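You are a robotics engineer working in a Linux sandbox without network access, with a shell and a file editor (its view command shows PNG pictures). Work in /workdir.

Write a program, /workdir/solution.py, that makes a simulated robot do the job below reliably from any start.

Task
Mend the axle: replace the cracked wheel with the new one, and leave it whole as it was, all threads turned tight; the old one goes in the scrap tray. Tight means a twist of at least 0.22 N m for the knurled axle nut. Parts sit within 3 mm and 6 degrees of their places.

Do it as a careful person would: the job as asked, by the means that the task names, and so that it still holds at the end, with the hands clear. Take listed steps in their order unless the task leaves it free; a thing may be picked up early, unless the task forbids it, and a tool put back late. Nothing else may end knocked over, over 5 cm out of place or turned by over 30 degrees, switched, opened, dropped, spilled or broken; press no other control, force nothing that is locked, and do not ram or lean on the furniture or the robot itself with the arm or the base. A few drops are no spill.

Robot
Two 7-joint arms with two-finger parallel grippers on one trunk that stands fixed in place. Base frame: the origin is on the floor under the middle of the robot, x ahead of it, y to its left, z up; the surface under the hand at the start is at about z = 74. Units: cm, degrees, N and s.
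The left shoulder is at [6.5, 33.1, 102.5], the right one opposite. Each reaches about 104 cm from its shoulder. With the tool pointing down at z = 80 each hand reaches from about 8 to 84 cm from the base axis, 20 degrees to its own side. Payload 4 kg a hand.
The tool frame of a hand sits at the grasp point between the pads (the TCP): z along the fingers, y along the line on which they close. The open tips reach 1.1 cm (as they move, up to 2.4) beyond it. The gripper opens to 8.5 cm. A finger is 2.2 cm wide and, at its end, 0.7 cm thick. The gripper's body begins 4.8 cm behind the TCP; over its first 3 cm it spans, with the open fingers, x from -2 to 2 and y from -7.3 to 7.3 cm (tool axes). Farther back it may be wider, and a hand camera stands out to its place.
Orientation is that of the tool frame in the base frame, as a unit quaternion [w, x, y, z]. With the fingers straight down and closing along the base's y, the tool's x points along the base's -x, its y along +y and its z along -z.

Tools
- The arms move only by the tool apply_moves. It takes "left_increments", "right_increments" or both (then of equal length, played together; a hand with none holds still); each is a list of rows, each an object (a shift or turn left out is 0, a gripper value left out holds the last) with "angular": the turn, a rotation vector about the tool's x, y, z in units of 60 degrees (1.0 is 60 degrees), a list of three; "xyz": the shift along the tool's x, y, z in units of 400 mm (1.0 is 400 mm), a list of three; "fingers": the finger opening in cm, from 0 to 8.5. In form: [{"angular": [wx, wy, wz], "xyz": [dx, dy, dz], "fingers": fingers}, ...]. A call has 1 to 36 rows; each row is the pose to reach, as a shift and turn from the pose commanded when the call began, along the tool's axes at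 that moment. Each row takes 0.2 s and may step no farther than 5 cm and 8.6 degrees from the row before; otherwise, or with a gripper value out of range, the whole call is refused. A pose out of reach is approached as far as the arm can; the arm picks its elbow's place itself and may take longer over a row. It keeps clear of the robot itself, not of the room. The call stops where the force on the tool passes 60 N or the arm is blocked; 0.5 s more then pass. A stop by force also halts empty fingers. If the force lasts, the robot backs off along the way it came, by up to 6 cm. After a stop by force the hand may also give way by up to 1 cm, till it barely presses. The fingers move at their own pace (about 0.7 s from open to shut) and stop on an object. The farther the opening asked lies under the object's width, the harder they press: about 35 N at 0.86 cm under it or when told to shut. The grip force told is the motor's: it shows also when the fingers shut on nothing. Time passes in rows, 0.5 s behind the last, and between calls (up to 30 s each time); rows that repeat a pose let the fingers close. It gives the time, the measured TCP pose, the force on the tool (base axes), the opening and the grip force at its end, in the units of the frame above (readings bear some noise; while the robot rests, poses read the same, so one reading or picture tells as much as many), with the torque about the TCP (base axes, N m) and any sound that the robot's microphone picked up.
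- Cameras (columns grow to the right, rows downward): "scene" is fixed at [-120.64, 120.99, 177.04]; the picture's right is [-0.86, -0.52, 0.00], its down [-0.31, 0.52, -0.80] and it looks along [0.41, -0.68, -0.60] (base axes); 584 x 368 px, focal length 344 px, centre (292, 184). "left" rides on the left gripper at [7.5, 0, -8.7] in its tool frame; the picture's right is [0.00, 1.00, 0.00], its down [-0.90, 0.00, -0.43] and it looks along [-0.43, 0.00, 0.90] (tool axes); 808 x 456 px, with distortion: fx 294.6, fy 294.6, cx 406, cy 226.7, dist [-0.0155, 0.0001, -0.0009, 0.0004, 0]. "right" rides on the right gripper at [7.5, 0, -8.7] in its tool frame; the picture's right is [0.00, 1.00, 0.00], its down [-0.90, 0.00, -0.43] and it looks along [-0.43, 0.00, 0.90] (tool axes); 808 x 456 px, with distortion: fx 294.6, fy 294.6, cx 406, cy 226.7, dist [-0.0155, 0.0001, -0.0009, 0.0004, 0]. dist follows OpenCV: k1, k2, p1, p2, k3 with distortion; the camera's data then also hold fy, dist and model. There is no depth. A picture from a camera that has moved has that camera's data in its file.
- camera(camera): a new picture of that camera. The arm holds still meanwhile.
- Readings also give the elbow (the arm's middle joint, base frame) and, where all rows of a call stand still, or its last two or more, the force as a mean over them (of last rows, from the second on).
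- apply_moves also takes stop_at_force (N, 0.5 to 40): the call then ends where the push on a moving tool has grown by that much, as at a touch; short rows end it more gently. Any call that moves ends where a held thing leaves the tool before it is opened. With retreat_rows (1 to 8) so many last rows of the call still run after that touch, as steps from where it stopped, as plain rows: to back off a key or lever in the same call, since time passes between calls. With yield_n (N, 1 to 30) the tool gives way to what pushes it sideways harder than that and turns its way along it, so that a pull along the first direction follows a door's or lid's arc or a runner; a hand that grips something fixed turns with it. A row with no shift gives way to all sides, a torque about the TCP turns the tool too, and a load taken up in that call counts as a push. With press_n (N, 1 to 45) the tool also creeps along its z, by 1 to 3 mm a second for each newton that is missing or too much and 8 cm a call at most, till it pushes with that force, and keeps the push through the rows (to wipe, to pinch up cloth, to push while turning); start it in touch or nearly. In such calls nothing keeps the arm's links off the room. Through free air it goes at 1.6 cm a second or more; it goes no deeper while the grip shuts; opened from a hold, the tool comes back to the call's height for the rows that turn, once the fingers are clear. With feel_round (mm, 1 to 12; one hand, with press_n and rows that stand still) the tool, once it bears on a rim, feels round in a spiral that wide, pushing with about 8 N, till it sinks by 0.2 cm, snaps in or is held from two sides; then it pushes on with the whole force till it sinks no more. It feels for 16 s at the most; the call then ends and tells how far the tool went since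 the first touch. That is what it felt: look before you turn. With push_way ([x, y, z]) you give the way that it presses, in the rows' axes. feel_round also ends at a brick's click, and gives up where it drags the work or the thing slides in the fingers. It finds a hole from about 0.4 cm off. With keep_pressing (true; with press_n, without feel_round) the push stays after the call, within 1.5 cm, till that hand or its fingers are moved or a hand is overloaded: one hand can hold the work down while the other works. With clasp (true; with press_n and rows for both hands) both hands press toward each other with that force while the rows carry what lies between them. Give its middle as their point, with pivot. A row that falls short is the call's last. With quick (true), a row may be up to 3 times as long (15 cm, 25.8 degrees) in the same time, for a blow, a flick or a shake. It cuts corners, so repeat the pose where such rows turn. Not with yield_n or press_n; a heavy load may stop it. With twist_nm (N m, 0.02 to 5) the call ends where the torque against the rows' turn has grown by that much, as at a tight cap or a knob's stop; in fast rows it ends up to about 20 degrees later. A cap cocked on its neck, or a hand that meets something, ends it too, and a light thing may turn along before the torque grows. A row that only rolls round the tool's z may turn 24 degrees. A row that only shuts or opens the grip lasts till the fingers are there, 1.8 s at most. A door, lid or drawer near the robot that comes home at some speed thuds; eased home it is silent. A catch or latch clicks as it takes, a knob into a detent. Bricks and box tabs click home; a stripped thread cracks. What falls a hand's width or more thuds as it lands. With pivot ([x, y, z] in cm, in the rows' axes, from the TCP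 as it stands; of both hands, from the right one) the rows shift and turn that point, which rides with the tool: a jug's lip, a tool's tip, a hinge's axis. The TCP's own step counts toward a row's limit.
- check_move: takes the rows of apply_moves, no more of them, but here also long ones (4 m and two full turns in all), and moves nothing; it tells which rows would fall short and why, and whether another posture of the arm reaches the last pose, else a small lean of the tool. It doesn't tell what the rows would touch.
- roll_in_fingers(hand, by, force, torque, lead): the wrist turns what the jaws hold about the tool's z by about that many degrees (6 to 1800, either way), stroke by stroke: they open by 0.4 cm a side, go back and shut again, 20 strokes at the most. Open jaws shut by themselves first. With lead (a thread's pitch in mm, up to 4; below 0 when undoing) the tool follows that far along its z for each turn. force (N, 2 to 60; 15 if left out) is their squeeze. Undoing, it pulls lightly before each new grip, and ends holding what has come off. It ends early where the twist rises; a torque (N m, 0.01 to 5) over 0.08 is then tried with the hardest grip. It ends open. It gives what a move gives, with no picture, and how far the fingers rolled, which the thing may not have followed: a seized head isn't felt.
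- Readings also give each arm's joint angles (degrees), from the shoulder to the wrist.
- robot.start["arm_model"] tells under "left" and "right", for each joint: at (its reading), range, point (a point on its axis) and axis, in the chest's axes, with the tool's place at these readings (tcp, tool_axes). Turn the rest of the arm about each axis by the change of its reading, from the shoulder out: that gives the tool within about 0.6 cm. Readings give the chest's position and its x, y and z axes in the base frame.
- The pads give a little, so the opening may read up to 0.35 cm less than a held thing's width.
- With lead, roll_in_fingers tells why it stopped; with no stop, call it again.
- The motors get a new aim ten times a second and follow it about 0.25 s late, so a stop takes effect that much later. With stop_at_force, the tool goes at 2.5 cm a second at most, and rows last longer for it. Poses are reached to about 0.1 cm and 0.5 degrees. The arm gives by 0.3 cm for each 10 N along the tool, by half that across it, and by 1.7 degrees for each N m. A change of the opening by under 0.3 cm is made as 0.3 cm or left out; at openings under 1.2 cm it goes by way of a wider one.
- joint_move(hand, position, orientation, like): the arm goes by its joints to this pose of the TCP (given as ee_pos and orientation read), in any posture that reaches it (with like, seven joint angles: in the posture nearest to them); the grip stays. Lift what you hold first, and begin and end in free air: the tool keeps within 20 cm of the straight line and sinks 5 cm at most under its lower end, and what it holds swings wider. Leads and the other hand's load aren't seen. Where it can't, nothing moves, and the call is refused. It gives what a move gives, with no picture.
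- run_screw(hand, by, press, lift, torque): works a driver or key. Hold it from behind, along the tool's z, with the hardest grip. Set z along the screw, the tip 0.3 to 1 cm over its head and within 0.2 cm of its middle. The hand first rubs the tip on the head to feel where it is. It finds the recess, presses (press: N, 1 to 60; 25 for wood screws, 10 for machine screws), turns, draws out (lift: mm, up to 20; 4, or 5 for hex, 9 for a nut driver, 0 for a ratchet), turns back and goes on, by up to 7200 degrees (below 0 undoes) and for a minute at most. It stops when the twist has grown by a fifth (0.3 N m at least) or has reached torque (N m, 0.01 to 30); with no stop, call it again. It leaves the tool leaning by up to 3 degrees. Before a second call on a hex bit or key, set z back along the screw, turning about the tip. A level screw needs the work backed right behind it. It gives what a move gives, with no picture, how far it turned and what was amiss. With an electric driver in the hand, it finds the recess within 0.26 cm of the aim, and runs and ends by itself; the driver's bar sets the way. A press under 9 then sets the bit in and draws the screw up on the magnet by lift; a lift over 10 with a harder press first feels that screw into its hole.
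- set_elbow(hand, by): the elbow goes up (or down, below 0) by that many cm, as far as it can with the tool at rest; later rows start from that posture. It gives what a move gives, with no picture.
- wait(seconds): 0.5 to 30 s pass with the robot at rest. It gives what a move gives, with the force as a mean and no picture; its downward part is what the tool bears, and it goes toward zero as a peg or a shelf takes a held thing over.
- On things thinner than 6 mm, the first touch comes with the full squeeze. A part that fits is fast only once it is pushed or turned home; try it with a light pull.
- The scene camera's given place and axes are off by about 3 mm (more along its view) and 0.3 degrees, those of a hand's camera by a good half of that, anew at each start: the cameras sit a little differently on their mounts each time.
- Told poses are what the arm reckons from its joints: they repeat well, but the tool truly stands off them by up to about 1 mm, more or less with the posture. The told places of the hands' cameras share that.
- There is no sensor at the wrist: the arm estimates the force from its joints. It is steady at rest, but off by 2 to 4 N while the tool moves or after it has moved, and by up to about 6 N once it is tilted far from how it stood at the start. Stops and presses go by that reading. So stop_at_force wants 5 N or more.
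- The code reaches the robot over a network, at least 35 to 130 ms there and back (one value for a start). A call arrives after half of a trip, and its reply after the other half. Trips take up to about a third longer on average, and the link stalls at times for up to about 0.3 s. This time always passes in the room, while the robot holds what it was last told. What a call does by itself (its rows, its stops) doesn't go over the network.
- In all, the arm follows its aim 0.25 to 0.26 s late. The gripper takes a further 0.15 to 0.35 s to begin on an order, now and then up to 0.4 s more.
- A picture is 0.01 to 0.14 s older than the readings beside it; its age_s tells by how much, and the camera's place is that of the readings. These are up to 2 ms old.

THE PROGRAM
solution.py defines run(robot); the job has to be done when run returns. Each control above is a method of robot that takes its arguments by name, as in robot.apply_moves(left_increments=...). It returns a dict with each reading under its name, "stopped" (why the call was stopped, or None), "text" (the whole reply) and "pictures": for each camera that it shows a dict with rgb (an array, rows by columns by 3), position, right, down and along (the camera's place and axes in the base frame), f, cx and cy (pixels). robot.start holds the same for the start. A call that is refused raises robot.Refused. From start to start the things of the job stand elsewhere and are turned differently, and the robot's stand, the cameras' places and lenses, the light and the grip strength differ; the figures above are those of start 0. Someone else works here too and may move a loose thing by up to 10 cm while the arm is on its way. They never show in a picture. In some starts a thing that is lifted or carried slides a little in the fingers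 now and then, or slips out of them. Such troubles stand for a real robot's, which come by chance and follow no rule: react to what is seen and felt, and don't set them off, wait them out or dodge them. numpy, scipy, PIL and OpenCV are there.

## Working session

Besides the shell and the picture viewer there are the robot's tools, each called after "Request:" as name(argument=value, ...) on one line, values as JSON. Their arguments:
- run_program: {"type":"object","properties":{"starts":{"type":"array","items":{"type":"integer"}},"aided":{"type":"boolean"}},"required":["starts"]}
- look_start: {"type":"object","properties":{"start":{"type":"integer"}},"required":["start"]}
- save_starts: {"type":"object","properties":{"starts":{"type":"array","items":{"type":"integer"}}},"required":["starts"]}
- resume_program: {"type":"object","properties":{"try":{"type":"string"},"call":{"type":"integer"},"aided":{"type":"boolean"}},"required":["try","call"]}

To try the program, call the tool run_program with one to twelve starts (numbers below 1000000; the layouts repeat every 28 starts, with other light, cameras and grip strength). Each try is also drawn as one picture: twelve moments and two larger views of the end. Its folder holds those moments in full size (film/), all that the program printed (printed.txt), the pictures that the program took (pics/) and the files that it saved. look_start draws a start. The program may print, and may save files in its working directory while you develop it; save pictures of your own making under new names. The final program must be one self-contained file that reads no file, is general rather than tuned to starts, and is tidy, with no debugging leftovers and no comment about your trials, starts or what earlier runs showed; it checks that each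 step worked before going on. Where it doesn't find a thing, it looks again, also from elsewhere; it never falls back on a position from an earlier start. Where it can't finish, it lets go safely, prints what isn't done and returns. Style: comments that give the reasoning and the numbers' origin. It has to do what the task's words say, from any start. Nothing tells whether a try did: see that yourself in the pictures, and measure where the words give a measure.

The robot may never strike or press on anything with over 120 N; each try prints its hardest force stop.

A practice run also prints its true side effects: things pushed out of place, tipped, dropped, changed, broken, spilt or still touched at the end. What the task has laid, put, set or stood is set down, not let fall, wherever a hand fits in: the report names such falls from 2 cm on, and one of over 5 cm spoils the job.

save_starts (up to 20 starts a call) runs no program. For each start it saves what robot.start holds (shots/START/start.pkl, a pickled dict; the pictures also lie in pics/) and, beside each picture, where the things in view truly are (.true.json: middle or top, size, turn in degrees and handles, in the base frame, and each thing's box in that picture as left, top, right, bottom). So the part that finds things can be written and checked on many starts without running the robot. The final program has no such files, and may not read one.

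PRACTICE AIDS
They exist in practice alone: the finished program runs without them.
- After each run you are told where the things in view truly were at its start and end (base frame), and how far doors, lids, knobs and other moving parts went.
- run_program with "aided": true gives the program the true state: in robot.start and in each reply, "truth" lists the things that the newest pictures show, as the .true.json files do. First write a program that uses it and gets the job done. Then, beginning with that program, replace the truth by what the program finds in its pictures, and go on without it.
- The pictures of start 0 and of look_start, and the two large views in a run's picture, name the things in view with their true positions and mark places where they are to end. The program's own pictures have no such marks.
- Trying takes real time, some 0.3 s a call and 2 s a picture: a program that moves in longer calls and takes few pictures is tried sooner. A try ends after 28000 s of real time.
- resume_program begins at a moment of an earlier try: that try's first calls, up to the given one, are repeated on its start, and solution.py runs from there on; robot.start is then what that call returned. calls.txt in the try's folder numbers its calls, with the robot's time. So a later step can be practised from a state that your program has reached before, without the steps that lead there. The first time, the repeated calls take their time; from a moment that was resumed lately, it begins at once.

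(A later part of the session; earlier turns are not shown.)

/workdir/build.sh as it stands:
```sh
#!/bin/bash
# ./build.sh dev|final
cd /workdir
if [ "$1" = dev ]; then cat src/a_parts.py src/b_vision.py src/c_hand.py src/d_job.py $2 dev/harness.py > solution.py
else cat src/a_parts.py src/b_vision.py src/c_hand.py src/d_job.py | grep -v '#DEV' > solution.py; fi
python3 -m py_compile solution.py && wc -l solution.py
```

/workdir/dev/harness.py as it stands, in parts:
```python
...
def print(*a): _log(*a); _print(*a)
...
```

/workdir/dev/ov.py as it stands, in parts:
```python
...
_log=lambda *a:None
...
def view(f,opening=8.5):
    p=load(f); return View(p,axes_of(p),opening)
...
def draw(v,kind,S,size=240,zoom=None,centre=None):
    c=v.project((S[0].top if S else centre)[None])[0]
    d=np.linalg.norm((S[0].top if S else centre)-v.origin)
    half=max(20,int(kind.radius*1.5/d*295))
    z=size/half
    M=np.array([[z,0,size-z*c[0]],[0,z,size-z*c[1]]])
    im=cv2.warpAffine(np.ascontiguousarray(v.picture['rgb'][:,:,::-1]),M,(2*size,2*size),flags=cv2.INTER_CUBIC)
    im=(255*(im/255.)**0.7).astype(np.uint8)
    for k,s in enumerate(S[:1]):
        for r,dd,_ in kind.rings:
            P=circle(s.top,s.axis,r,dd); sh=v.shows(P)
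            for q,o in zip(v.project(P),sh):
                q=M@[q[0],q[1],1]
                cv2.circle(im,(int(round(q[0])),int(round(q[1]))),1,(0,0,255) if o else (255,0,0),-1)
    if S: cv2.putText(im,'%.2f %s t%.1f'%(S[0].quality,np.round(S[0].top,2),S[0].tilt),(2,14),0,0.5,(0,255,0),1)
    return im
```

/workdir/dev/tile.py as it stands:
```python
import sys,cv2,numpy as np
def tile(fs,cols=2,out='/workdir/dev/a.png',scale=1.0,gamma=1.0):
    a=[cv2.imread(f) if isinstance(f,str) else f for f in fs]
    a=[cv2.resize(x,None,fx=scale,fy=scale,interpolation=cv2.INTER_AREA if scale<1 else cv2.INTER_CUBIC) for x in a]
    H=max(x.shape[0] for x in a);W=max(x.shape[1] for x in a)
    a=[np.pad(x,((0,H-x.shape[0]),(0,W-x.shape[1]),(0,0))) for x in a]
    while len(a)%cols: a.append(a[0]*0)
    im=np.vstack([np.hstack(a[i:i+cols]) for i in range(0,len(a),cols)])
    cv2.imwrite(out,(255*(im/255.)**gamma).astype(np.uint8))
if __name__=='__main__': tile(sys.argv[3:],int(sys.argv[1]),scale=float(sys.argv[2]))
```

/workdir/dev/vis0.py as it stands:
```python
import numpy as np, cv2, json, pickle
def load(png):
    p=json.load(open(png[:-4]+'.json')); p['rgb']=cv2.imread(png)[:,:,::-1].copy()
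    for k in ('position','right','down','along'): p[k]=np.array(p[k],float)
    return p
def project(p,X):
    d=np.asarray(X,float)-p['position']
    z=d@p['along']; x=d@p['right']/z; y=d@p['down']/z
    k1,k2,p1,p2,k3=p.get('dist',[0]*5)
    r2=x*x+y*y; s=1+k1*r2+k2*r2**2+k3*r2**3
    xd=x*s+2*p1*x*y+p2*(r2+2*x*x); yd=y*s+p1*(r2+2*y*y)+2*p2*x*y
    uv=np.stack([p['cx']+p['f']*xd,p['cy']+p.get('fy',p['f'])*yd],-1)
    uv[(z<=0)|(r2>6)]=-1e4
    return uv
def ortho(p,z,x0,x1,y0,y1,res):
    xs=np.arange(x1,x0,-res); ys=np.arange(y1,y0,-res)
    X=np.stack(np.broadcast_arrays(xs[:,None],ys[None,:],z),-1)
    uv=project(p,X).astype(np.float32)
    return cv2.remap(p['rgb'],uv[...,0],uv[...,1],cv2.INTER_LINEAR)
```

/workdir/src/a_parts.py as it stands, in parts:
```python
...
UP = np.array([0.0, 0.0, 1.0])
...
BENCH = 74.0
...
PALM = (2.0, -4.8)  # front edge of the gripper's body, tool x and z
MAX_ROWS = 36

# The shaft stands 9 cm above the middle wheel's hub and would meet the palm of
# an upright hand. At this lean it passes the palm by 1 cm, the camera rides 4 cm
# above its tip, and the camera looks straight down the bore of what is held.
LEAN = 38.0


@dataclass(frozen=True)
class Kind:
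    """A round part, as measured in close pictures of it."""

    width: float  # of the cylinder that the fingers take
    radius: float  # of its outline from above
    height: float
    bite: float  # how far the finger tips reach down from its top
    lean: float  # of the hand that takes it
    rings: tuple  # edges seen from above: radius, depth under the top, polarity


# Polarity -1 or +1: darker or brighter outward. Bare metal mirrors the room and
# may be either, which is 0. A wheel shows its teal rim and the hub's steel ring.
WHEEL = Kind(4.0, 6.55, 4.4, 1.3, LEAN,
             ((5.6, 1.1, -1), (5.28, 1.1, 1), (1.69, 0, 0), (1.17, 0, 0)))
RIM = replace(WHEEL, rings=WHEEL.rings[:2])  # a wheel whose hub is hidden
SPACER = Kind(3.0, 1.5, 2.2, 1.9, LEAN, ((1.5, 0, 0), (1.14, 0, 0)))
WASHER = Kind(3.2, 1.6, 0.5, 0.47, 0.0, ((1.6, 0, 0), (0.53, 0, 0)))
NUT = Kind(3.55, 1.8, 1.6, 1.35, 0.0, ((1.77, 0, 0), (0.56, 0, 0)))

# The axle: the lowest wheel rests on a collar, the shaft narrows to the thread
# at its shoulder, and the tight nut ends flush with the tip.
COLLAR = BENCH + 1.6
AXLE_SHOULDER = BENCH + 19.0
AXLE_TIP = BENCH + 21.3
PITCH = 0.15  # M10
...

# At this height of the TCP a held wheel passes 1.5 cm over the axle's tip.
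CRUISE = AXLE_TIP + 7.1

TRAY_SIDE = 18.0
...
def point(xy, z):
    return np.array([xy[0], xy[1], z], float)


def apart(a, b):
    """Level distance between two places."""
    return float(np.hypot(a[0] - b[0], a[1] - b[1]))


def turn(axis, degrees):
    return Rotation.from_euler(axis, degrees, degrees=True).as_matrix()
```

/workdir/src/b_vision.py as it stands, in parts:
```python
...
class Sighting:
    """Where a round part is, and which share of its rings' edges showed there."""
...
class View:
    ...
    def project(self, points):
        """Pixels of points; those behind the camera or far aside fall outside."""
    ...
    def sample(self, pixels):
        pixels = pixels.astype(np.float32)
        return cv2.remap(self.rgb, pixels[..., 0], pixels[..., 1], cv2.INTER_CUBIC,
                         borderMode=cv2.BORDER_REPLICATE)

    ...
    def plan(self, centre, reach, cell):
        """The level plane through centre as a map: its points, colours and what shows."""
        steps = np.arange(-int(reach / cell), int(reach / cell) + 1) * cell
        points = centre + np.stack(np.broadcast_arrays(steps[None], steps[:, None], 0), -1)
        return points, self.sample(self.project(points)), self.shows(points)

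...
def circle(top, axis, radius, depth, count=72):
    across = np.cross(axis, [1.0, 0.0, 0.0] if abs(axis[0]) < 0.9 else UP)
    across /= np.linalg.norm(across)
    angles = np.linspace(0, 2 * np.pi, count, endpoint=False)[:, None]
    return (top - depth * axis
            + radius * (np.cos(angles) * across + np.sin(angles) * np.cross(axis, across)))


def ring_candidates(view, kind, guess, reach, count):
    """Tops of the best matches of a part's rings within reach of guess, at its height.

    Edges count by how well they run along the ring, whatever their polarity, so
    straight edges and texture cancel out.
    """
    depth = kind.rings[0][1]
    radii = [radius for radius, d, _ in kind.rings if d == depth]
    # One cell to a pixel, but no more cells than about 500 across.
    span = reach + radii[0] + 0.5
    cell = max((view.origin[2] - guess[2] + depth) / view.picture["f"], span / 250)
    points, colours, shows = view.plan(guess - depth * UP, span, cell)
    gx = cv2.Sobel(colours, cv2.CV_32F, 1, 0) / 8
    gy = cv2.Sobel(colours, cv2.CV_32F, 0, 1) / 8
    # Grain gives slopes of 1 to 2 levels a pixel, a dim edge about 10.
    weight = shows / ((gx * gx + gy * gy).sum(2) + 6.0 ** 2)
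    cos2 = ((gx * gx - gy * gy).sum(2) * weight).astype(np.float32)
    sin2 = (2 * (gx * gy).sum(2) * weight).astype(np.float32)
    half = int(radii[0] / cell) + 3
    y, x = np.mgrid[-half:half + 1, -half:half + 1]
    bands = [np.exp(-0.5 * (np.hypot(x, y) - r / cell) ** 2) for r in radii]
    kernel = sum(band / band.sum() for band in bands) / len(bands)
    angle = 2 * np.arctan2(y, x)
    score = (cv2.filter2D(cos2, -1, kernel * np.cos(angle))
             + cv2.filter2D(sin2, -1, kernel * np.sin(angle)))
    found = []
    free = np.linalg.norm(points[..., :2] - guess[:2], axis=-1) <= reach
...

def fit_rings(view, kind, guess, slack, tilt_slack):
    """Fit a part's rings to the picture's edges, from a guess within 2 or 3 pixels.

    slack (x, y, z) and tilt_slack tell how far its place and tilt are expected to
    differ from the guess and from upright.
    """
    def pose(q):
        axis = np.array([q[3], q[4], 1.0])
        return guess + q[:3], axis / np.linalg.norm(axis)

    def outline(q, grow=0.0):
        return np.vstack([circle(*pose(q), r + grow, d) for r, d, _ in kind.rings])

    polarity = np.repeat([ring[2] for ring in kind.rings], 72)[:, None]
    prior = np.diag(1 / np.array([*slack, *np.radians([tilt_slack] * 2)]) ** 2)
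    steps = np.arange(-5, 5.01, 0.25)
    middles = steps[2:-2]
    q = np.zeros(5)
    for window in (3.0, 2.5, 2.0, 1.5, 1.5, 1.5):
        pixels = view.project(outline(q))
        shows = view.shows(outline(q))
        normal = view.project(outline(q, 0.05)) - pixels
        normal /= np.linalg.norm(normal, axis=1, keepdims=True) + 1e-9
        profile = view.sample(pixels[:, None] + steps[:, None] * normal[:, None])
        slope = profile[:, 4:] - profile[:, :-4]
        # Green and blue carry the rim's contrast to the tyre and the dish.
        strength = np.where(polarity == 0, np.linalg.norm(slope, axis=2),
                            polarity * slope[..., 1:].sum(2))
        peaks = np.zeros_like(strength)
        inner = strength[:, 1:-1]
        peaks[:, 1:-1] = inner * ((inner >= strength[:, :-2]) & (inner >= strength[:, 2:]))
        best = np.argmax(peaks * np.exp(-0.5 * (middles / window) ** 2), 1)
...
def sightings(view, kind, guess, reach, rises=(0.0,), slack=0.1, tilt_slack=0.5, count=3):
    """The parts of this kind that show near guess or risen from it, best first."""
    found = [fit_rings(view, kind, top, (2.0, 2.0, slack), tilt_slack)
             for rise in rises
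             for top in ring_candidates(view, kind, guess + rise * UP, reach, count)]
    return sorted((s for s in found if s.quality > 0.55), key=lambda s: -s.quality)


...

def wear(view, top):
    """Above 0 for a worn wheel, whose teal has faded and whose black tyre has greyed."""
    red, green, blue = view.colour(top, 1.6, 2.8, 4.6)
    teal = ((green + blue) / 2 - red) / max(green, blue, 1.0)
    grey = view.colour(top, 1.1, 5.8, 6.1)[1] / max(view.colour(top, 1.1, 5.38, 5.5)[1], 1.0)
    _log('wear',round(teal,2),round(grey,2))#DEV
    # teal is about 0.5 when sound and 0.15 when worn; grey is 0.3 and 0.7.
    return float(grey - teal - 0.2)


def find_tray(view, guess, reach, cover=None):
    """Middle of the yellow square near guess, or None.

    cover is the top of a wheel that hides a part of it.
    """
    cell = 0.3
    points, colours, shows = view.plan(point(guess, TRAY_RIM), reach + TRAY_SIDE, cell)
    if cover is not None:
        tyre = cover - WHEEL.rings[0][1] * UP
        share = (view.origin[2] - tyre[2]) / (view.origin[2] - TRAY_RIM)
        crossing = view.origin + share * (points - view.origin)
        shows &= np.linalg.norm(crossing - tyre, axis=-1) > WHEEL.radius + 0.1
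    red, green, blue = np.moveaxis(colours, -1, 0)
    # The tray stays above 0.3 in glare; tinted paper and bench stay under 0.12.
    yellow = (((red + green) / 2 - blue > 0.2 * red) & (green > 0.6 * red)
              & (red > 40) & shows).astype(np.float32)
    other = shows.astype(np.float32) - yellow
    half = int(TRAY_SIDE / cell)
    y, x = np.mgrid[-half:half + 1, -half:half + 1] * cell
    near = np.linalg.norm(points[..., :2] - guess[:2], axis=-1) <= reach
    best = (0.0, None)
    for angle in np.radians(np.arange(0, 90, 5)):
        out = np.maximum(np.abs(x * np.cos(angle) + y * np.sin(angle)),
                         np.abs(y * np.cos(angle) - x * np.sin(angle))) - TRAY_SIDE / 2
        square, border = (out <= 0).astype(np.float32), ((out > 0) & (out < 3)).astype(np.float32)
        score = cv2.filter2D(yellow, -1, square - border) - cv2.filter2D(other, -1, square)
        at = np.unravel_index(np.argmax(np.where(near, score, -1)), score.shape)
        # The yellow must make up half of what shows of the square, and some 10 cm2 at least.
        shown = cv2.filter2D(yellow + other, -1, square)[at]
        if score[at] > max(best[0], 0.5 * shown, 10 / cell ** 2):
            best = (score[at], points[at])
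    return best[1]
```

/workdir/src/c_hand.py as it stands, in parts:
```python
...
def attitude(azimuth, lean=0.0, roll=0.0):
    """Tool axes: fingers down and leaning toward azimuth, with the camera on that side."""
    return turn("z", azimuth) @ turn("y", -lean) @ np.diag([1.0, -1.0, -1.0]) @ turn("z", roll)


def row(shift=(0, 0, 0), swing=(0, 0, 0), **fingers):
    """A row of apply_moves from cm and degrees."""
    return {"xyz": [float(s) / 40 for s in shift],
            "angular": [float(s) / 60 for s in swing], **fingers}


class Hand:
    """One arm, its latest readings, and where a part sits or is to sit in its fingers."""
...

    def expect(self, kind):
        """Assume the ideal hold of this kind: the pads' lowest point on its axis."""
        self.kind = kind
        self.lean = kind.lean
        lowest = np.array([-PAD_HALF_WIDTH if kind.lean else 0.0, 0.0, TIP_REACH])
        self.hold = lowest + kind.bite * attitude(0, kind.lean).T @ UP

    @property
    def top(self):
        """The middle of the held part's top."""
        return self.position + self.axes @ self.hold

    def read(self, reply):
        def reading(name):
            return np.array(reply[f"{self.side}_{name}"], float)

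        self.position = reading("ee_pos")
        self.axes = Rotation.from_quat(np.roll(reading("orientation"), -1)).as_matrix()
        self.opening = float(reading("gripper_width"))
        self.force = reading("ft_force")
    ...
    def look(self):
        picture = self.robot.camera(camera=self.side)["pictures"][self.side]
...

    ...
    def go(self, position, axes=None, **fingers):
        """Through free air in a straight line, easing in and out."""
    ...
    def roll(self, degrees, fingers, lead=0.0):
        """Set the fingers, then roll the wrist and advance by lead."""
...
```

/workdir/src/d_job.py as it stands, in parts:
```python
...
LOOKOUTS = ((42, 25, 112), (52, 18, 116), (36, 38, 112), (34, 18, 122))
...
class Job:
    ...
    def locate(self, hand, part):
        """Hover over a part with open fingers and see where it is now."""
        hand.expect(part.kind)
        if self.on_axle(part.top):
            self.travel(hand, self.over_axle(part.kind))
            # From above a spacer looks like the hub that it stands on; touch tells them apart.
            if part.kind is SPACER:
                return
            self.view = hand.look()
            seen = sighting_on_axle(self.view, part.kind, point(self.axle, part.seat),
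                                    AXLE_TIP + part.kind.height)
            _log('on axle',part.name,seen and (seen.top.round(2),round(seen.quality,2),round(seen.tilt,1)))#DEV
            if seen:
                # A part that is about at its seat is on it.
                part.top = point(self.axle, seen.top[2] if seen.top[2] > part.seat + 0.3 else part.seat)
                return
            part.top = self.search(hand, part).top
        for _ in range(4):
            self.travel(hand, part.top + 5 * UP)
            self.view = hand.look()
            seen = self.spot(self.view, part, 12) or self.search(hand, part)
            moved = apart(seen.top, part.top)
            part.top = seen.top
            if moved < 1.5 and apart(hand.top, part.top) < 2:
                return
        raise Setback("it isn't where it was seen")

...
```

```bash
cd /workdir; head -14 runs/018_start7/log.txt | sed 's/@@.*\(nut [^|]*\).*/\1/' | cut -c1-260; sed -n 66,80p runs/016_start7/log.txt | sed 's/@@.*\(nut [^|]*\).*/\1/' | cut -c1-200
```

```text
  #1 t199 l n9  [51.49, 10.45, 102.33] F [-0.6, 1.1, -0.6] T [-0.2, 0.0, 0.04] w 5.2 g 0.0 J [25, 28, -1, 73, 0, 78, 0]  nut [51.4, 10.4, 74.8] t180 
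  #2 t201 l n8  [51.37, 10.41, 81.61] F [0.3, 0.5, -0.1] T [-0.02, 0.05, 0.11] w 5.2 g 0.1 J [25, 41, -1, 91, 1, 47, 0]  nut [51.4, 10.4, 74.8] t180 
  #3 pic left wheel [65.0, 12.0, 77.8] t0 | wheel [69.7, 29.0, 76.2] t0 | wheel [65.0, 12.0, 91.0] t0 | nut [51.4, 10.4, 74.8] t180 | CR [65.0, 12.0, 84.4] t0 | tray [82.6, -21.0, 74.4] tNone | tray [82.6, -21.0, 75.4] t0
spot nut [([51.51, 10.45, 75.6], 0.68, 0.0)]
  #4 t204 l n11 {'stop_at_force': 8.0} [51.66, 10.31, 77.77] F [0.0, 0.7, 0.7] T [-0.05, -0.11, -0.01] w 5.2 g 0.2 J [25, 45, -1, 93, 1, 40, -1] STOP stopped in row 11 (left hand): the force on the tool changed by as much as was asked; the commanded pose now l
  #5 t206 l n3 {'stop_at_force': 8.0} [51.58, 10.44, 77.75] F [-0.8, 1.7, 0.1] T [-0.2, -0.21, 0.04] w 5.2 g 0.0 J [25, 44, -1, 93, 2, 40, -1] STOP stopped in row 3 (left hand): the force on the tool changed by as much as was asked; the commanded pose now lies
nut: something is in the fingers' way
  #6 t206 l n1  [51.52, 10.4, 77.8] F [-0.7, 2.0, 1.4] T [-0.19, -0.15, 0.01] w 5.2 g 0.1 J [25, 45, -1, 93, 1, 41, 0]  nut [51.4, 10.4, 74.8] t180 
  #7 t209 l n9  [51.67, 10.45, 102.38] F [0.5, -0.1, -0.5] T [0.02, 0.12, -0.06] w 5.2 g 0.1 J [24, 28, -2, 72, 1, 78, 0]  nut [51.4, 10.4, 74.8] t180 
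  #8 t211 l n8  [51.58, 10.53, 81.49] F [0.8, 1.5, -0.7] T [-0.12, 0.16, 0.13] w 5.2 g 0.1 J [24, 41, -2, 91, 2, 46, -1]  nut [51.4, 10.4, 74.8] t180 
  #9 pic left wheel [65.0, 12.0, 77.8] t0 | wheel [69.7, 29.0, 76.2] t0 | wheel [65.1, 12.0, 91.0] t0 | nut [51.4, 10.4, 74.8] t180 | CR [65.0, 12.0, 84.4] t0 | tray [82.6, -21.0, 74.4] tNone | tray [82.6, -21.0, 75.4] t0
spot nut [([51.49, 10.48, 75.6], 0.68, 0.0)]
  #10 t214 l n10 {'stop_at_force': 8.0} [51.59, 10.43, 77.75] F [-0.5, 0.5, 1.3] T [0.01, -0.1, -0.06] w 5.2 g 0.1 J [25, 45, -1, 93, 2, 40, -1] STOP stopped in row 10 (left hand): the force on the tool changed by as much as was asked; the commanded pose now l
  #11 t215 l n3 {'stop_at_force': 8.0} [51.6, 10.35, 77.77] F [-0.5, 0.3, 0.2] T [-0.04, -0.17, -0.01] w 5.2 g 0.0 J [25, 45, -1, 93, 2, 40, -2] STOP stopped in row 3 (left hand): the force on the tool changed by as much as was asked; the commanded pose now li
  #56 t194 l n8  [45.97, 19.1, 102.44] F [-0.9, 0.8, -0.5] T [-0.11, -0.03, -0.01] w 6.2 g 0.0 J [21, 15, 3, 92, -1, 69, 2]  nut [51.4, 10.4, 74.8] t180 
  #57 t197 l n9  [50.48, 12.06, 103.59] F [0.0, -0.3, -1.4] T [0.15, -0.08, 0.07] w 5.6 g 0.0 J [50, 7, 14, 114, 35, 31, -59]  nut [51.4, 10.4, 74.8] t180 
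  #58 pic left wheel [65.0, 12.0, 77.8] t0 | wheel [69.7, 29.0, 76.2] t0 | wheel [65.0, 12.0, 91.0] t0 | washer [65.0, 12.0, 93.4] t0 | nut [51.4, 10.4, 74.8] t180 | CR [65.0, 12.0, 84.4] t0 | tray [8
DROP nut vert tilt0 2 d 13.7 z 74.80 tilt 180 [74.0, 75.6]
  #59 t199 l n9  [65.08, 12.19, 102.38] F [-0.4, 1.2, -0.4] T [-0.22, -0.04, 0.02] w 4.8 g 0.1 J [17, 48, -4, 37, 3, 94, -1]  nut [51.4, 10.4, 74.8] t180 
  #60 t200 l n3  [65.0, 12.1, 99.18] F [1.8, 0.4, -0.5] T [0.02, 0.35, -0.02] w 4.8 g 0.0 J [17, 48, -4, 42, 3, 89, -1]  nut [51.4, 10.4, 74.8] t180 
  #61 pic left wheel [65.0, 12.0, 77.8] t0 | wheel [69.7, 29.0, 76.2] t0 | wheel [65.0, 12.0, 91.0] t0 | washer [65.0, 12.0, 93.4] t0 | nut [51.4, 10.4, 74.8] t180 | CR [65.0, 12.0, 84.4] t0 | tray [8
on axle washer (array([65.04, 12.08, 93.9 ]), 0.86, 0.2)
  #62 t203 l n8 {'stop_at_force': 8.0} [65.08, 11.99, 95.56] F [0.3, 1.0, -0.1] T [-0.19, 0.08, 0.1] w 4.8 g 0.2 J [17, 48, -4, 48, 3, 83, -1]  nut [51.4, 10.4, 74.8] t180 
  #63 t204 l n2  [65.05, 12.11, 95.63] F [0.5, 1.2, -0.5] T [-0.22, 0.11, 0.15] w 4.8 g 0.2 J [17, 48, -4, 48, 3, 83, -1]  nut [51.4, 10.4, 74.8] t180 
  #64 t205 l n2  [65.05, 12.11, 95.62] F [0.5, 1.3, -0.5] T [-0.23, 0.11, 0.15] w 4.8 g 0.0 J [17, 48, -4, 48, 3, 83, -1]  nut [51.4, 10.4, 74.8] t180 
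  #65 t206 l n1  [65.05, 12.04, 95.59] F [-0.1, 1.5, -0.8] T [-0.28, 0.05, 0.14] w 3.2 g 43.6 J [17, 48, -4, 48, 3, 83, -1]  nut [51.4, 10.4, 74.8] t180 
  #66 t208 l n8 {'stop_at_force': 15.0} [65.06, 11.99, 99.16] F [0.4, -0.8, -1.9] T [0.17, 0.15, -0.08] w 3.2 g 43.5 J [17, 48, -4, 42, 3, 89, -1]  nut [51.4, 10.4, 74.8] t180 
  #67 t210 l n3  [65.03, 12.01, 102.43] F [0.0, 0.8, -2.0] T [-0.05, 0.12, -0.09] w 3.2 g 44.0 J [18, 48, -4, 36, 3, 95, -1]  nut [51.4, 10.4, 74.8] t180 
  #68 t211 l n3  [65.08, 12.11, 99.17] F [0.7, 1.9, -1.7] T [-0.32, 0.18, 0.15] w 3.2 g 43.7 J [17, 47, -4, 43, 3, 88, 0]  nut [51.4, 10.4, 74.8] t180 
```

```bash
cd /workdir; cat > dev/x_shape.py <<'EOF'

def run(robot):
    L,R=Hand(robot,'left'),Hand(robot,'right')
    for hand in (L,R):
        lookout = np.array(LOOKOUTS[0]) * (1, hand.outward, 1)
        hand.go((hand.position + lookout) / 2, attitude(0, 0, 90 * hand.outward))
        hand.go(lookout, attitude(0, LEAN))
    R.go(np.array([45.,-22,122]),attitude(90,60))
    R.go(np.array([45.,-12,124]),attitude(90,115),fingers=8.5)
    out=[]
    for k,(ax,f) in enumerate(((attitude(0,0),5.2),(attitude(0,0,-90),5.2),(attitude(0,0,90),5.2))):
        if k==2: L.go(np.array([45.,22,122]),attitude(0,0))
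        L.go(np.array([45.,22,122]),ax,fingers=f)
        v=R.look()
        im=cv2.resize(np.ascontiguousarray(v.picture['rgb'][:,:,::-1]),None,fx=2,fy=2,interpolation=cv2.INTER_CUBIC)
        for a in range(-12,13,2):
            for z in range(-26,5,2):
                p=L.position+L.axes@(np.array([a,0,z]) if k==0 else np.array([0,a,z]))
                q=(v.project(p[None])[0]+0.25)*2
                cv2.circle(im,(int(q[0]),int(q[1])),2 if (a%10==0 and z%10==0) else 1,(0,0,255) if (a==0 or z==0) else (0,255,0),-1)
        c=(v.project((L.position+L.axes@np.array([0,0,-10.]))[None])[0]*2).astype(int)
        cv2.imwrite('shape%d.png'%k,im[max(0,c[1]-330):c[1]+300,c[0]-260:c[0]+260])
EOF
./build.sh dev dev/x_shape.py
```

```text
950 solution.py
```

Request:
run_program(starts=[0], aided=true)

```text
start 0: the program ran to its end; ended at 40 s after 13 calls; force stops 0; side effects: none; picture: runs/019_start0/film.png
truly, at the start (base frame, cm): wheel middle [60.0, 17.0, 77.8], turned -90.0 degrees; wheel middle [50.6, 36.4, 76.2], turned 62.0 degrees; wheel middle [60.0, 17.0, 91.0], turned -90.0 degrees; brass axle washer middle [60.0, 17.0, 93.4], turned -90.0 degrees; knurled axle nut middle [60.0, 17.0, 94.5], turned -90.0 degrees; cracked wheel middle [60.0, 17.0, 84.4], turned -90.0 degrees; scrap tray top [81.0, -13.6, 74.4], turned -117.0 degrees
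truly, at the end (base frame, cm): wheel middle [60.0, 17.0, 77.8], turned -90.0 degrees; wheel middle [50.6, 36.4, 76.2], turned 62.0 degrees; wheel middle [60.0, 17.0, 91.0], turned -90.0 degrees; brass axle washer middle [60.0, 17.0, 93.4], turned -90.0 degrees; knurled axle nut middle [60.0, 17.0, 94.5], turned -90.0 degrees; cracked wheel middle [60.0, 17.0, 84.4], turned -90.0 degrees
calls 13 real 13
```

```bash
cd /workdir; ls runs/019_start0; python3 - <<'EOF'
import sys,glob; sys.path.insert(0,'dev')
from tile import tile
tile(sorted(glob.glob('runs/019_start0/shape*.png')),3,gamma=0.7)
EOF
```

```text
calls.txt
film
film.png
log.txt
pics
printed.txt
shape0.png
shape1.png
shape2.png
solution.py
```

View /workdir/dev/a.png

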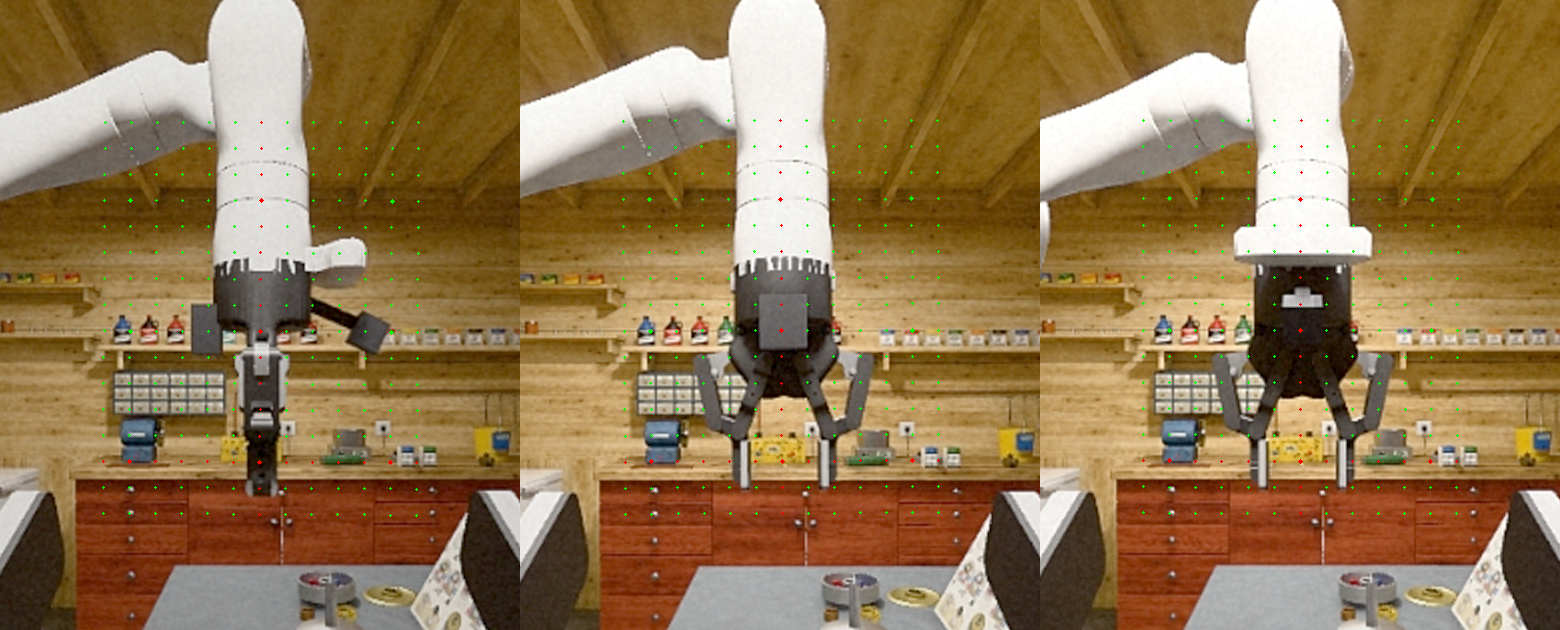

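```bash
cd /workdir; python3 - <<'EOF'
import json,glob,numpy as np
for s in range(28):
    T={}
    for f in glob.glob(f'shots/{s}/pics/*.true.json'):
        for o in json.load(open(f))['things']:
            T.setdefault(o['name'],o)
    ax=np.array(T['cracked wheel']['centre'][:2]) if 'cracked wheel' in T else None
    l=[o for k,o in T.items() if 'leaflet' in k and 'centre' in o]
    if l and ax is not None:
        o=l[0]; c=np.array(o['centre'][:2])-ax; a=np.radians(o['yaw']); u=np.array([np.cos(a),np.sin(a)]); w=np.array([-u[1],u[0]])
        print(s,ax,c.round(1),o['size'],o['yaw'],[(c+i*u*o['size'][0]/2-w*o['size'][1]/2).round(1).tolist() for i in(-1,1)])
    else: print(s,ax,list(T))
EOF
```

```text
0 [60. 17.] ['wheel', 'brass axle washer', 'knurled axle nut', 'cracked wheel', 'scrap tray']
1 [65. 12.] ['wheel', 'brass axle washer', 'knurled axle nut', 'cracked wheel', 'scrap tray']
2 [65. -8.] ['wheel', 'brass axle washer', 'knurled axle nut', 'cracked wheel', 'scrap tray']
3 [65. -8.] ['wheel', 'brass axle washer', 'knurled axle nut', 'cracked wheel', 'scrap tray']
4 [60.  7.] ['wheel', 'brass axle washer', 'knurled axle nut', 'cracked wheel', 'scrap tray']
5 [60.  7.] ['wheel', 'brass axle washer', 'knurled axle nut', 'cracked wheel', 'scrap tray']
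6 [60. -3.] ['wheel', 'knurled axle nut', 'cracked wheel', 'scrap tray']
7 [65. 12.] ['wheel', 'brass axle washer', 'knurled axle nut', 'cracked wheel', 'scrap tray']
8 [65.  2.] ['wheel', 'brass axle washer', 'knurled axle nut', 'cracked wheel', 'scrap tray']
9 [ 60. -13.] ['wheel', 'brass axle washer', 'knurled axle nut', 'cracked wheel', 'scrap tray']
10 [60. -3.] ['wheel', 'brass axle washer', 'knurled axle nut', 'cracked wheel', 'scrap tray']
11 [ 60. -13.] ['wheel', 'brass axle washer', 'knurled axle nut', 'cracked wheel', 'scrap tray']
12 [65.  2.] ['wheel', 'brass axle washer', 'knurled axle nut', 'cracked wheel', 'scrap tray']
13 [65. 12.] ['wheel', 'brass axle washer', 'knurled axle nut', 'cracked wheel', 'scrap tray']
14 [60.  7.] ['wheel', 'brass axle washer', 'knurled axle nut', 'cracked wheel', 'scrap tray']
15 [60. -3.] ['wheel', 'brass axle washer', 'knurled axle nut', 'cracked wheel', 'scrap tray']
16 [60. 17.] ['wheel', 'brass axle washer', 'knurled axle nut', 'cracked wheel', 'scrap tray']
17 [65.  2.] ['wheel', 'brass axle washer', 'knurled axle nut', 'cracked wheel', 'scrap tray']
18 [65. -8.] ['wheel', 'brass axle washer', 'knurled axle nut', 'cracked wheel', 'scrap tray']
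19 [60.  7.] ['wheel', 'brass axle washer', 'knurled axle nut', 'cracked wheel', 'scrap tray']
20 [60. -3.] ['wheel', 'brass axle washer', 'knurled axle nut', 'cracked wheel', 'scrap tray']
21 [ 60. -13.] ['wheel', 'brass axle washer', 'knurled axle nut', 'cracked wheel', 'scrap tray']
22 [65.  2.] ['wheel', 'brass axle washer', 'knurled axle nut', 'cracked wheel', 'scrap tray']
23 [60.  2.] ['wheel', 'knurled axle nut', 'cracked wheel', 'scrap tray']
24 [70. 27.] ['wheel', 'brass axle washer', 'knurled axle nut', 'cracked wheel', 'scrap tray']
25 [65.  2.] ['wheel', 'brass axle washer', 'knurled axle nut', 'cracked wheel', 'scrap tray']
26 [60. -3.] ['wheel', 'knurled axle nut', 'cracked wheel', 'scrap tray']
27 [60.  2.] ['wheel', 'brass axle washer', 'knurled axle nut', 'cracked wheel', 'scrap tray']
```

```bash
cd /workdir; grep -l leaflet shots/*/pics/*.true.json | head -3; grep -h -o '"name": "axle leaflet"[^}]*' -r shots start0 runs 2>/dev/null | head -3; python3 - <<'EOF'
import sys,glob; sys.path.insert(0,'dev')
from ov import *
ims=[]
for s,ax in ((1,(65,12)),(3,(65,-8)),(5,(60,7)),(7,(65,12)),(8,(65,2)),(10,(60,-3)),(12,(65,2)),(13,(65,12))):
    v=view(sorted(glob.glob(f'runs/016_start{s}/pics/*_left.png'))[1])
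    P,c,sh=v.plan(point(np.array(ax)+(5,8),BENCH),36,0.2)
    im=np.ascontiguousarray(np.clip(c,0,255).astype(np.uint8)[:,:,::-1].transpose(1,0,2)[::-1,::-1])
    for dx in range(-30,41,5):
        for dy in range(-25,45,5):
            cv2.circle(im,(int(180-(dy-8)/0.2),int(180-(dx-5)/0.2)),1 if (dx%10 or dy%10) else 2,(0,0,255) if dx==0 or dy==0 else (255,0,0),-1)
    ims.append(im)
tile(ims,4)
EOF
```

```text
(no output)
```

View /workdir/dev/a.png

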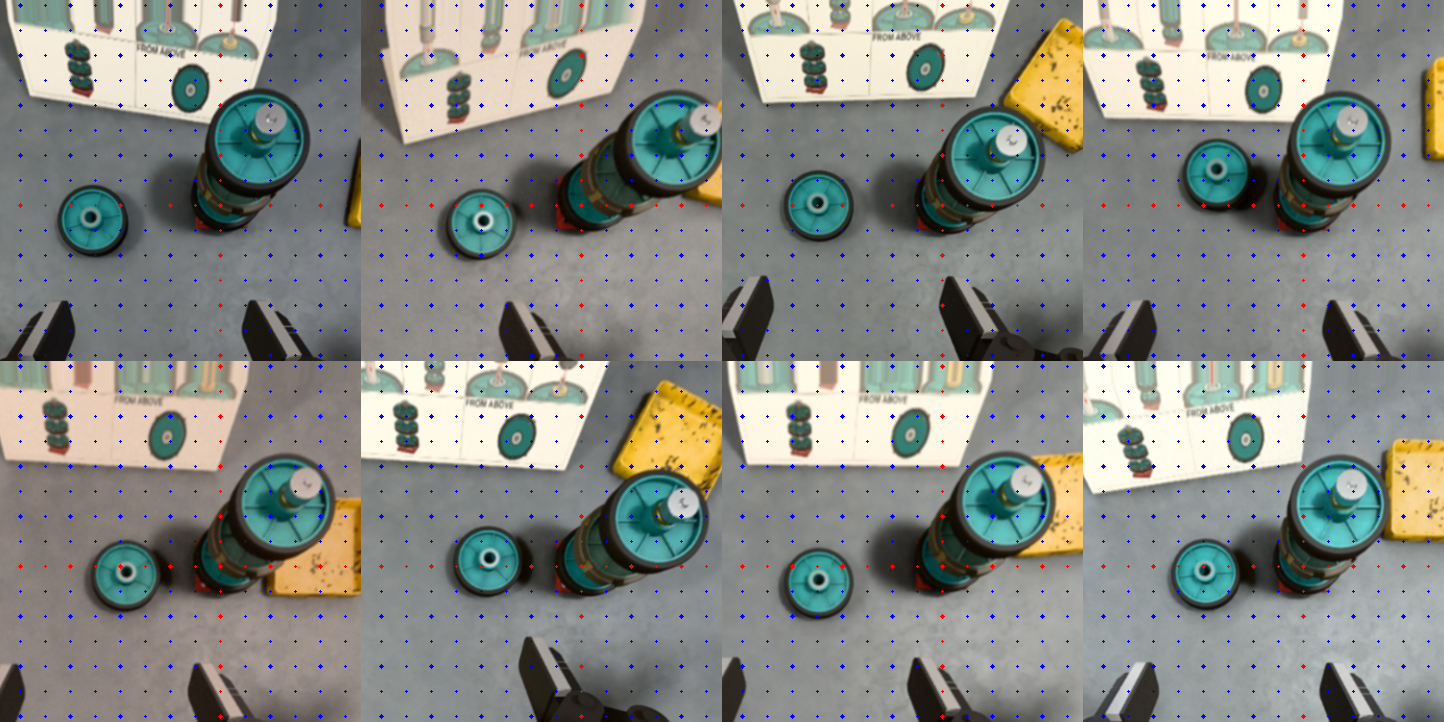

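```bash
cd /workdir; mkdir -p old && cp -r src old/src_v1 && python3 - <<'EOF'
import re
p='src/a_parts.py'; s=open(p).read()
s=s.replace('''MAX_ROWS = 36
''','''MAX_ROWS = 36
# From the joints' places in the arm's model: TCP to wrist, and shoulder to wrist
# with the elbow not quite straight.
HAND_LENGTH = 31.0
ARM_LENGTH = 72.5
''')
s=s.replace('''    width: float  # of the cylinder that the fingers take
    radius: float  # of its outline from above
    height: float
    bite: float  # how far the finger tips reach down from its top
    lean: float  # of the hand that takes it
    rings: tuple  # edges seen from above: radius, depth under the top, polarity
''','''    width: float  # of the cylinder that the fingers take
    height: float
    bite: float  # how far the finger tips reach down from its top
    lean: float  # of the hand that takes it
    rings: tuple  # edges seen from above: radius, depth under the top, polarity
    steps: tuple  # its upper side from the axis out: outer radius, depth under the top

    @property
    def radius(self):
        return self.steps[-1][0]

    def stand(self, tilt):
        """How high its middle lies over a floor that it touches with this tilt."""
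        sin, cos = np.abs([np.sin(np.radians(tilt)), np.cos(np.radians(tilt))])
        return max(radius * sin + (self.height / 2 - depth) * cos for radius, depth in self.steps)
''')
a=s.index('WHEEL = Kind'); b=s.index('# The axle:')
s=s[:a]+'''WHEEL = Kind(4.0, 4.4, 1.3, LEAN, ((5.6, 1.1, -1), (5.28, 1.1, 1), (1.69, 0, 0), (1.17, 0, 0)),
             ((2.0, 0), (5.28, 1.8), (6.55, 1.1)))
RIM = replace(WHEEL, rings=WHEEL.rings[:2])  # a wheel whose hub is hidden
SPACER = Kind(3.0, 2.2, 1.9, LEAN, ((1.5, 0, 0), (1.14, 0, 0)), ((1.5, 0),))
WASHER = Kind(3.2, 0.5, 0.47, 0.0, ((1.6, 0, 0), (0.53, 0, 0)), ((1.6, 0),))
NUT = Kind(3.55, 1.6, 1.35, 0.0, ((1.77, 0, 0), (0.56, 0, 0)), ((1.8, 0),))
# The nut's underside has a low boss, which bears on the washer.
NUT_UNDERSIDE = replace(NUT, rings=((1.77, 0.2, 0), (0.56, 0, 0)))
BOSS_RADIUS = 1.25

'''+s[b:]
s=s.replace('''AXLE_SHOULDER = BENCH + 19.0
''','''SHAFT_RADIUS = 1.1
''').replace('''# The axle: the lowest wheel rests on a collar, the shaft narrows to the thread
# at its shoulder, and the tight nut ends flush with the tip.''','''# The axle: the lowest wheel rests on a collar, and the tight nut ends flush with the tip.''')
s=s.replace('''# At this height of the TCP a held wheel passes 1.5 cm over the axle's tip.
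CRUISE = AXLE_TIP + 7.1
''','''# Finger tips and what they hold travel at this height, just over the axle.
CRUISE = AXLE_TIP + 1.5
''')
s+='''

def unit(vectors):
    return vectors / (np.linalg.norm(vectors, axis=-1, keepdims=True) + 1e-9)


def heading(azimuth):
    return turn("z", azimuth)[:, 0]


def tilt_of(axis):
    return float(np.degrees(np.arccos(np.clip(axis[2], -1.0, 1.0))))
'''
open(p,'w').write(s)

p='src/b_vision.py'; s=open(p).read()
s=s.replace('''    @property
    def tilt(self):
        return float(np.degrees(np.arccos(min(1.0, self.axis[2]))))

''','''
@dataclass
class Tray:
    """The square scrap tray."""

    middle: np.ndarray
    yaw: float

    def beyond(self, points):
        """How far points lie outside its rim; below 0 they are in it."""
        return np.abs((points[..., :2] - self.middle) @ turn("z", self.yaw)[:2, :2]).max(-1) - TRAY_SIDE / 2

''')
s=s.replace('''    gx = cv2.Sobel(colours, cv2.CV_32F, 1, 0) / 8
    gy = cv2.Sobel(colours, cv2.CV_32F, 0, 1) / 8
    # Grain gives slopes of 1 to 2 levels a pixel, a dim edge about 10.
    weight = shows / ((gx * gx + gy * gy).sum(2) + 6.0 ** 2)
    cos2 = ((gx * gx - gy * gy).sum(2) * weight).astype(np.float32)
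    sin2 = (2 * (gx * gy).sum(2) * weight).astype(np.float32)
''','''    cos2, sin2 = edge_directions(colours) * shows
''')
s=s.replace('''def ring_candidates(''','''def edge_directions(colours):
    """Cosine and sine of twice the angle of each pixel's slope, and near 0 without an edge.

    Doubling the angle makes dark-to-bright and bright-to-dark the same.
    """
    gx = cv2.Sobel(colours, cv2.CV_32F, 1, 0) / 8
    gy = cv2.Sobel(colours, cv2.CV_32F, 0, 1) / 8
    # Grain gives slopes of 1 to 2 levels a pixel, a dim edge about 10.
    return (np.stack([(gx * gx - gy * gy).sum(2), 2 * (gx * gy).sum(2)])
            / ((gx * gx + gy * gy).sum(2) + 6.0 ** 2))


def ring_candidates(''')
s=s.replace('''    Edges count by how well they run along the ring, whatever their polarity, so
    straight edges and texture cancel out.''','''    Edges count by how well they run along the ring, so straight edges and texture
    cancel out.''')
s=s.replace('''def fit_rings(view, kind, guess, slack, tilt_slack):''','''def fit_rings(view, kind, guess, slack, tilt_slack, guessed_axis=UP):''')
s=s.replace('''    differ from the guess and from upright.
    """
    def pose(q):
        axis = np.array([q[3], q[4], 1.0])
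        return guess + q[:3], axis / np.linalg.norm(axis)
''','''    differ from the guess.
    """
    sideways = circle(np.zeros(3), guessed_axis, 1.0, 0.0, 4)[:2]

    def pose(q):
        return guess + q[:3], unit(guessed_axis + q[3:] @ sideways)
''')
s=s.replace('''    across = np.cross(axis, [1.0, 0.0, 0.0] if abs(axis[0]) < 0.9 else UP)
    across /= np.linalg.norm(across)
''','''    # Crossed with a skew direction, which no part's axis is likely to hit.
    across = unit(np.cross(axis, [0.8, 0.5, -0.3]))
''')
s=s.replace('''        normal = view.project(outline(q, 0.05)) - pixels
        normal /= np.linalg.norm(normal, axis=1, keepdims=True) + 1e-9
''','''        rings = pixels.reshape(-1, 72, 2)
        along = (np.roll(rings, -1, 1) - np.roll(rings, 1, 1)).reshape(-1, 2)
        normal = unit(along[:, ::-1] * (-1, 1))
''')
s=s.replace('''    def outline(q, grow=0.0):
        return np.vstack([circle(*pose(q), r + grow, d) for r, d, _ in kind.rings])''','''    def outline(q):
        return np.vstack([circle(*pose(q), r, d) for r, d, _ in kind.rings])''')
a=s.index('def wear(')
s=s[:a]+'''def outline_arcs(kind):
    """A part's visible edges as runs of points round its middle.

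    The axes are: its own, with the near end ahead; toward the eye; and across.
    """
    def arc(radius, depth, start):
        angles = np.radians(np.linspace(start, start + 90, 5))
        return np.stack([np.full(5, kind.height / 2 - depth),
                         radius * np.cos(angles), radius * np.sin(angles)], 1)

    arcs = [arc(radius, depth, start) for radius, depth, _ in kind.rings[:2]
            for start in (-45, 45, 135, 225)]
    if kind.height > 1 and kind is not WHEEL:
        arcs += [np.linspace(arc(kind.radius, 0, side)[0], arc(kind.radius, kind.height, side)[0], 5)
                 for side in (-90, 90)]
        arcs.append(arc(kind.radius, kind.height, -45))
    return np.array(arcs)


def tumbled_candidates(view, kind, floor, count):
    """The best matches of a part that rests in any attitude on one of the floor's points."""
    pixel = np.median(np.linalg.norm(floor - view.origin, axis=1)) / view.picture["f"]
    # The blur makes up for the steps of the attitudes, which matter more for a large part.
    blur = max(0.8, 0.035 * kind.radius / pixel)
    edges = cv2.GaussianBlur(np.dstack(edge_directions(view.rgb)), (0, 0), blur)
    arcs = outline_arcs(kind)
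    points = ((arcs[:, 1:] + arcs[:, :-1]) / 2).reshape(-1, 3)
    pieces = (arcs[:, 1:] - arcs[:, :-1]).reshape(-1, 3)
    found = []
    for tilt, ways in ((0, 1), (15, 6), (30, 12), (45, 16), (60, 18), (90, 24)):
        middles = floor + kind.stand(tilt) * UP
        pixels = view.project(middles)
        rates = np.stack([view.project(middles + 0.01 * e) - pixels for e in np.eye(3)], 1) / 0.01
        eye = unit(view.origin - middles)
        for azimuth in np.arange(ways) * (180 if tilt == 90 else 360) / ways:
            axis = turn("z", azimuth) @ turn("y", tilt) @ UP
            near = np.sign(eye @ axis)[:, None] * axis
            across = unit(np.cross(near, eye))
            frame = (np.stack([near, np.cross(across, near), across], 1) @ rates).astype(np.float32)
            at = (pixels[:, None] + points @ frame).astype(np.float32)
            dx, dy = np.moveaxis(pieces @ frame, -1, 0)
            cos2, sin2 = np.moveaxis(cv2.remap(edges, at, None, cv2.INTER_LINEAR), -1, 0)
            match = ((dy * dy - dx * dx) * cos2 - 2 * dx * dy * sin2) / (dx * dx + dy * dy + 0.05)
            # Roots of the arcs' matches favour an outline that shows all round.
            score = np.sqrt(np.maximum(match.reshape(len(floor), -1, 4).mean(2), 0)).mean(1) ** 2
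            for i in np.argsort(-score)[:8]:
                found.append(Sighting(middles[i] + near[i] * kind.height / 2, near[i], score[i]))
    best = []
    for seen in sorted(found, key=lambda s: -s.quality):
        if all(apart(seen.top, other.top) > kind.radius / 4 or seen.axis @ other.axis < 0.9
               for other in best):
            best.append(seen)
            if len(best) == count:
                break
    return best


def shows_boss(view, seen):
    """Whether a nut shows its underside: seen aslant, the boss's wall is a dark arc."""
    radii = BOSS_RADIUS + np.arange(-0.3, 0.31, 0.05)
    rings = np.stack([circle(seen.top, seen.axis, radius, 0.1) for radius in radii], 1)
    facing = unit(rings[:, 0] - seen.top) @ (view.origin - seen.top)
    grey = view.sample(view.project(rings[facing > np.percentile(facing, 60)])).mean(2)
    dip = np.minimum(grey[:, :3].max(1), grey[:, -3:].max(1)) - grey[:, 3:-3].min(1)
    _log('boss',np.round(np.percentile(dip,[25,50,75]),1))#DEV
    return np.median(dip) > 8


'''+s[a:]
s=s.replace('''    """Middle of the yellow square near guess, or None.''','''    """The yellow square near guess, or None.''')
a=s.index('    half = int(TRAY_SIDE / cell)')
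s=s[:a]+'''    half = int(TRAY_SIDE / cell)
    offsets = np.dstack(np.mgrid[-half:half + 1, -half:half + 1][::-1]) * cell
    near = np.linalg.norm(points[..., :2] - guess[:2], axis=-1) <= reach
    best = (0.0, None)
    for yaw in range(0, 90, 5):
        out = Tray(np.zeros(2), yaw).beyond(offsets)
        square, border = (out <= 0).astype(np.float32), ((out > 0) & (out < 3)).astype(np.float32)
        score = cv2.filter2D(yellow, -1, square - border) - cv2.filter2D(other, -1, square)
        at = np.unravel_index(np.argmax(np.where(near, score, -1)), score.shape)
        # The yellow must make up half of what shows of the square, and some 10 cm2 at least.
        shown = cv2.filter2D(yellow + other, -1, square)[at]
        if score[at] > max(best[0], 0.5 * shown, 10 / cell ** 2):
            best = (score[at], Tray(points[at][:2], yaw))
    return best[1]
'''
open(p,'w').write(s)
EOF
sed -i 's/s\.tilt\b/tilt_of(s.axis)/g; s/S\[0\]\.tilt/tilt_of(S[0].axis)/' dev/ov.py src/c_hand.py src/d_job.py; sed -i 's/seen\.tilt/tilt_of(seen.axis)/' src/d_job.py
python3 - <<'EOF'
import sys,glob,time; sys.path.insert(0,'/workdir/dev')
from ov import *
# polarity / regression check on a wheel picture
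v=view('/workdir/runs/016_start1/pics/019_left.png',5.2)
print([(s.top.round(2),round(s.quality,2)) for s in sightings(v,RIM,np.array([65,12,93.2]),3,slack=1.0)])
print([(s.top.round(2),round(s.quality,2)) for s in sightings(v,NUT,np.array([65,12,95.3]),3,slack=.5)])
EOF
grep -E "sight" runs/016_start1/log.txt
```

```text
[(array([65.22, 12.17, 93.18]), 1.0)]
[(array([65.21, 12.14, 95.29]), 0.97)]
sight [([64.92, 11.96, 93.02], 1.0)]
sight [([65.08, 11.87, 93.26], 1.0)]
sight [([65.22, 12.17, 93.19], 1.0)]
sight [([65.11, 11.85, 93.14], 1.0)]
sight [([64.87, 12.07, 93.16], 1.0)]
```

```bash
cd /workdir; python3 - <<'EOF'
import pickle,numpy as np
s=pickle.load(open('shots/0/start.pkl','rb')); m=s['arm_model']['left']
print(m.keys() if isinstance(m,dict) else type(m))
J=m['joints'] if 'joints' in m else m
for j in J: print(j)
print(m.get('tcp'))
EOF
grep -rh -A3 "check_move" runs/*/calls.txt | head -3; grep -l check_move runs/*/solution.py | head
```

```text
dict_keys(['at', 'range', 'point', 'axis', 'slides', 'tcp', 'tool_axes'])
at
range
point
axis
slides
tcp
tool_axes
[30.16, 22.56, 21.95]
```

```bash
cd /workdir; python3 - <<'EOF'
import pickle,numpy as np
s=pickle.load(open('shots/0/start.pkl','rb')); m=s['arm_model']['left']
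P=np.array(m['point']);A=np.array(m['axis']); print(m['range'],m['at'])
def meet(i,j):
    t=np.linalg.lstsq(np.stack([A[i],-A[j]],1),P[j]-P[i],rcond=None)[0]; return P[i]+t[0]*A[i],P[j]+t[1]*A[j]
S=meet(0,1)[0];E=meet(2,3)[0];W=meet(5,6)[1]
print(S,E,W,np.linalg.norm(E-S),np.linalg.norm(W-E),np.linalg.norm(W-S),np.linalg.norm(np.array(m['tcp'])-W))
EOF
cat > dev/x_check.py <<'EOF'

def run(robot):
    L=Hand(robot,'left')
    for rows in ([row((0,0,10))],[row((0,0,10)),row((-70,0,10))],[row((0,0,10),(0,-150,0))]):
        r=robot.check_move(left_increments=rows)
        print({k:v for k,v in r.items() if k!='pictures'})
EOF
./build.sh dev dev/x_check.py
```

```text
[[-175.0, 175.0], [-126.0, 126.0], [-175.0, 175.0], [2.0, 145.0], [-175.0, 175.0], [-117.0, 117.0], [-175.0, 175.0]] [79.38, -8.42, 45.21, 75.08, 6.43, 110.78, 147.65]
[ 6. 33.  0.] [ 6.02192042 39.27975776 41.62275259] [30.15665    22.53660001 52.89998839] 42.093816307706774 31.464178849791445 59.088368151760704 30.94999742167032
1044 solution.py
```

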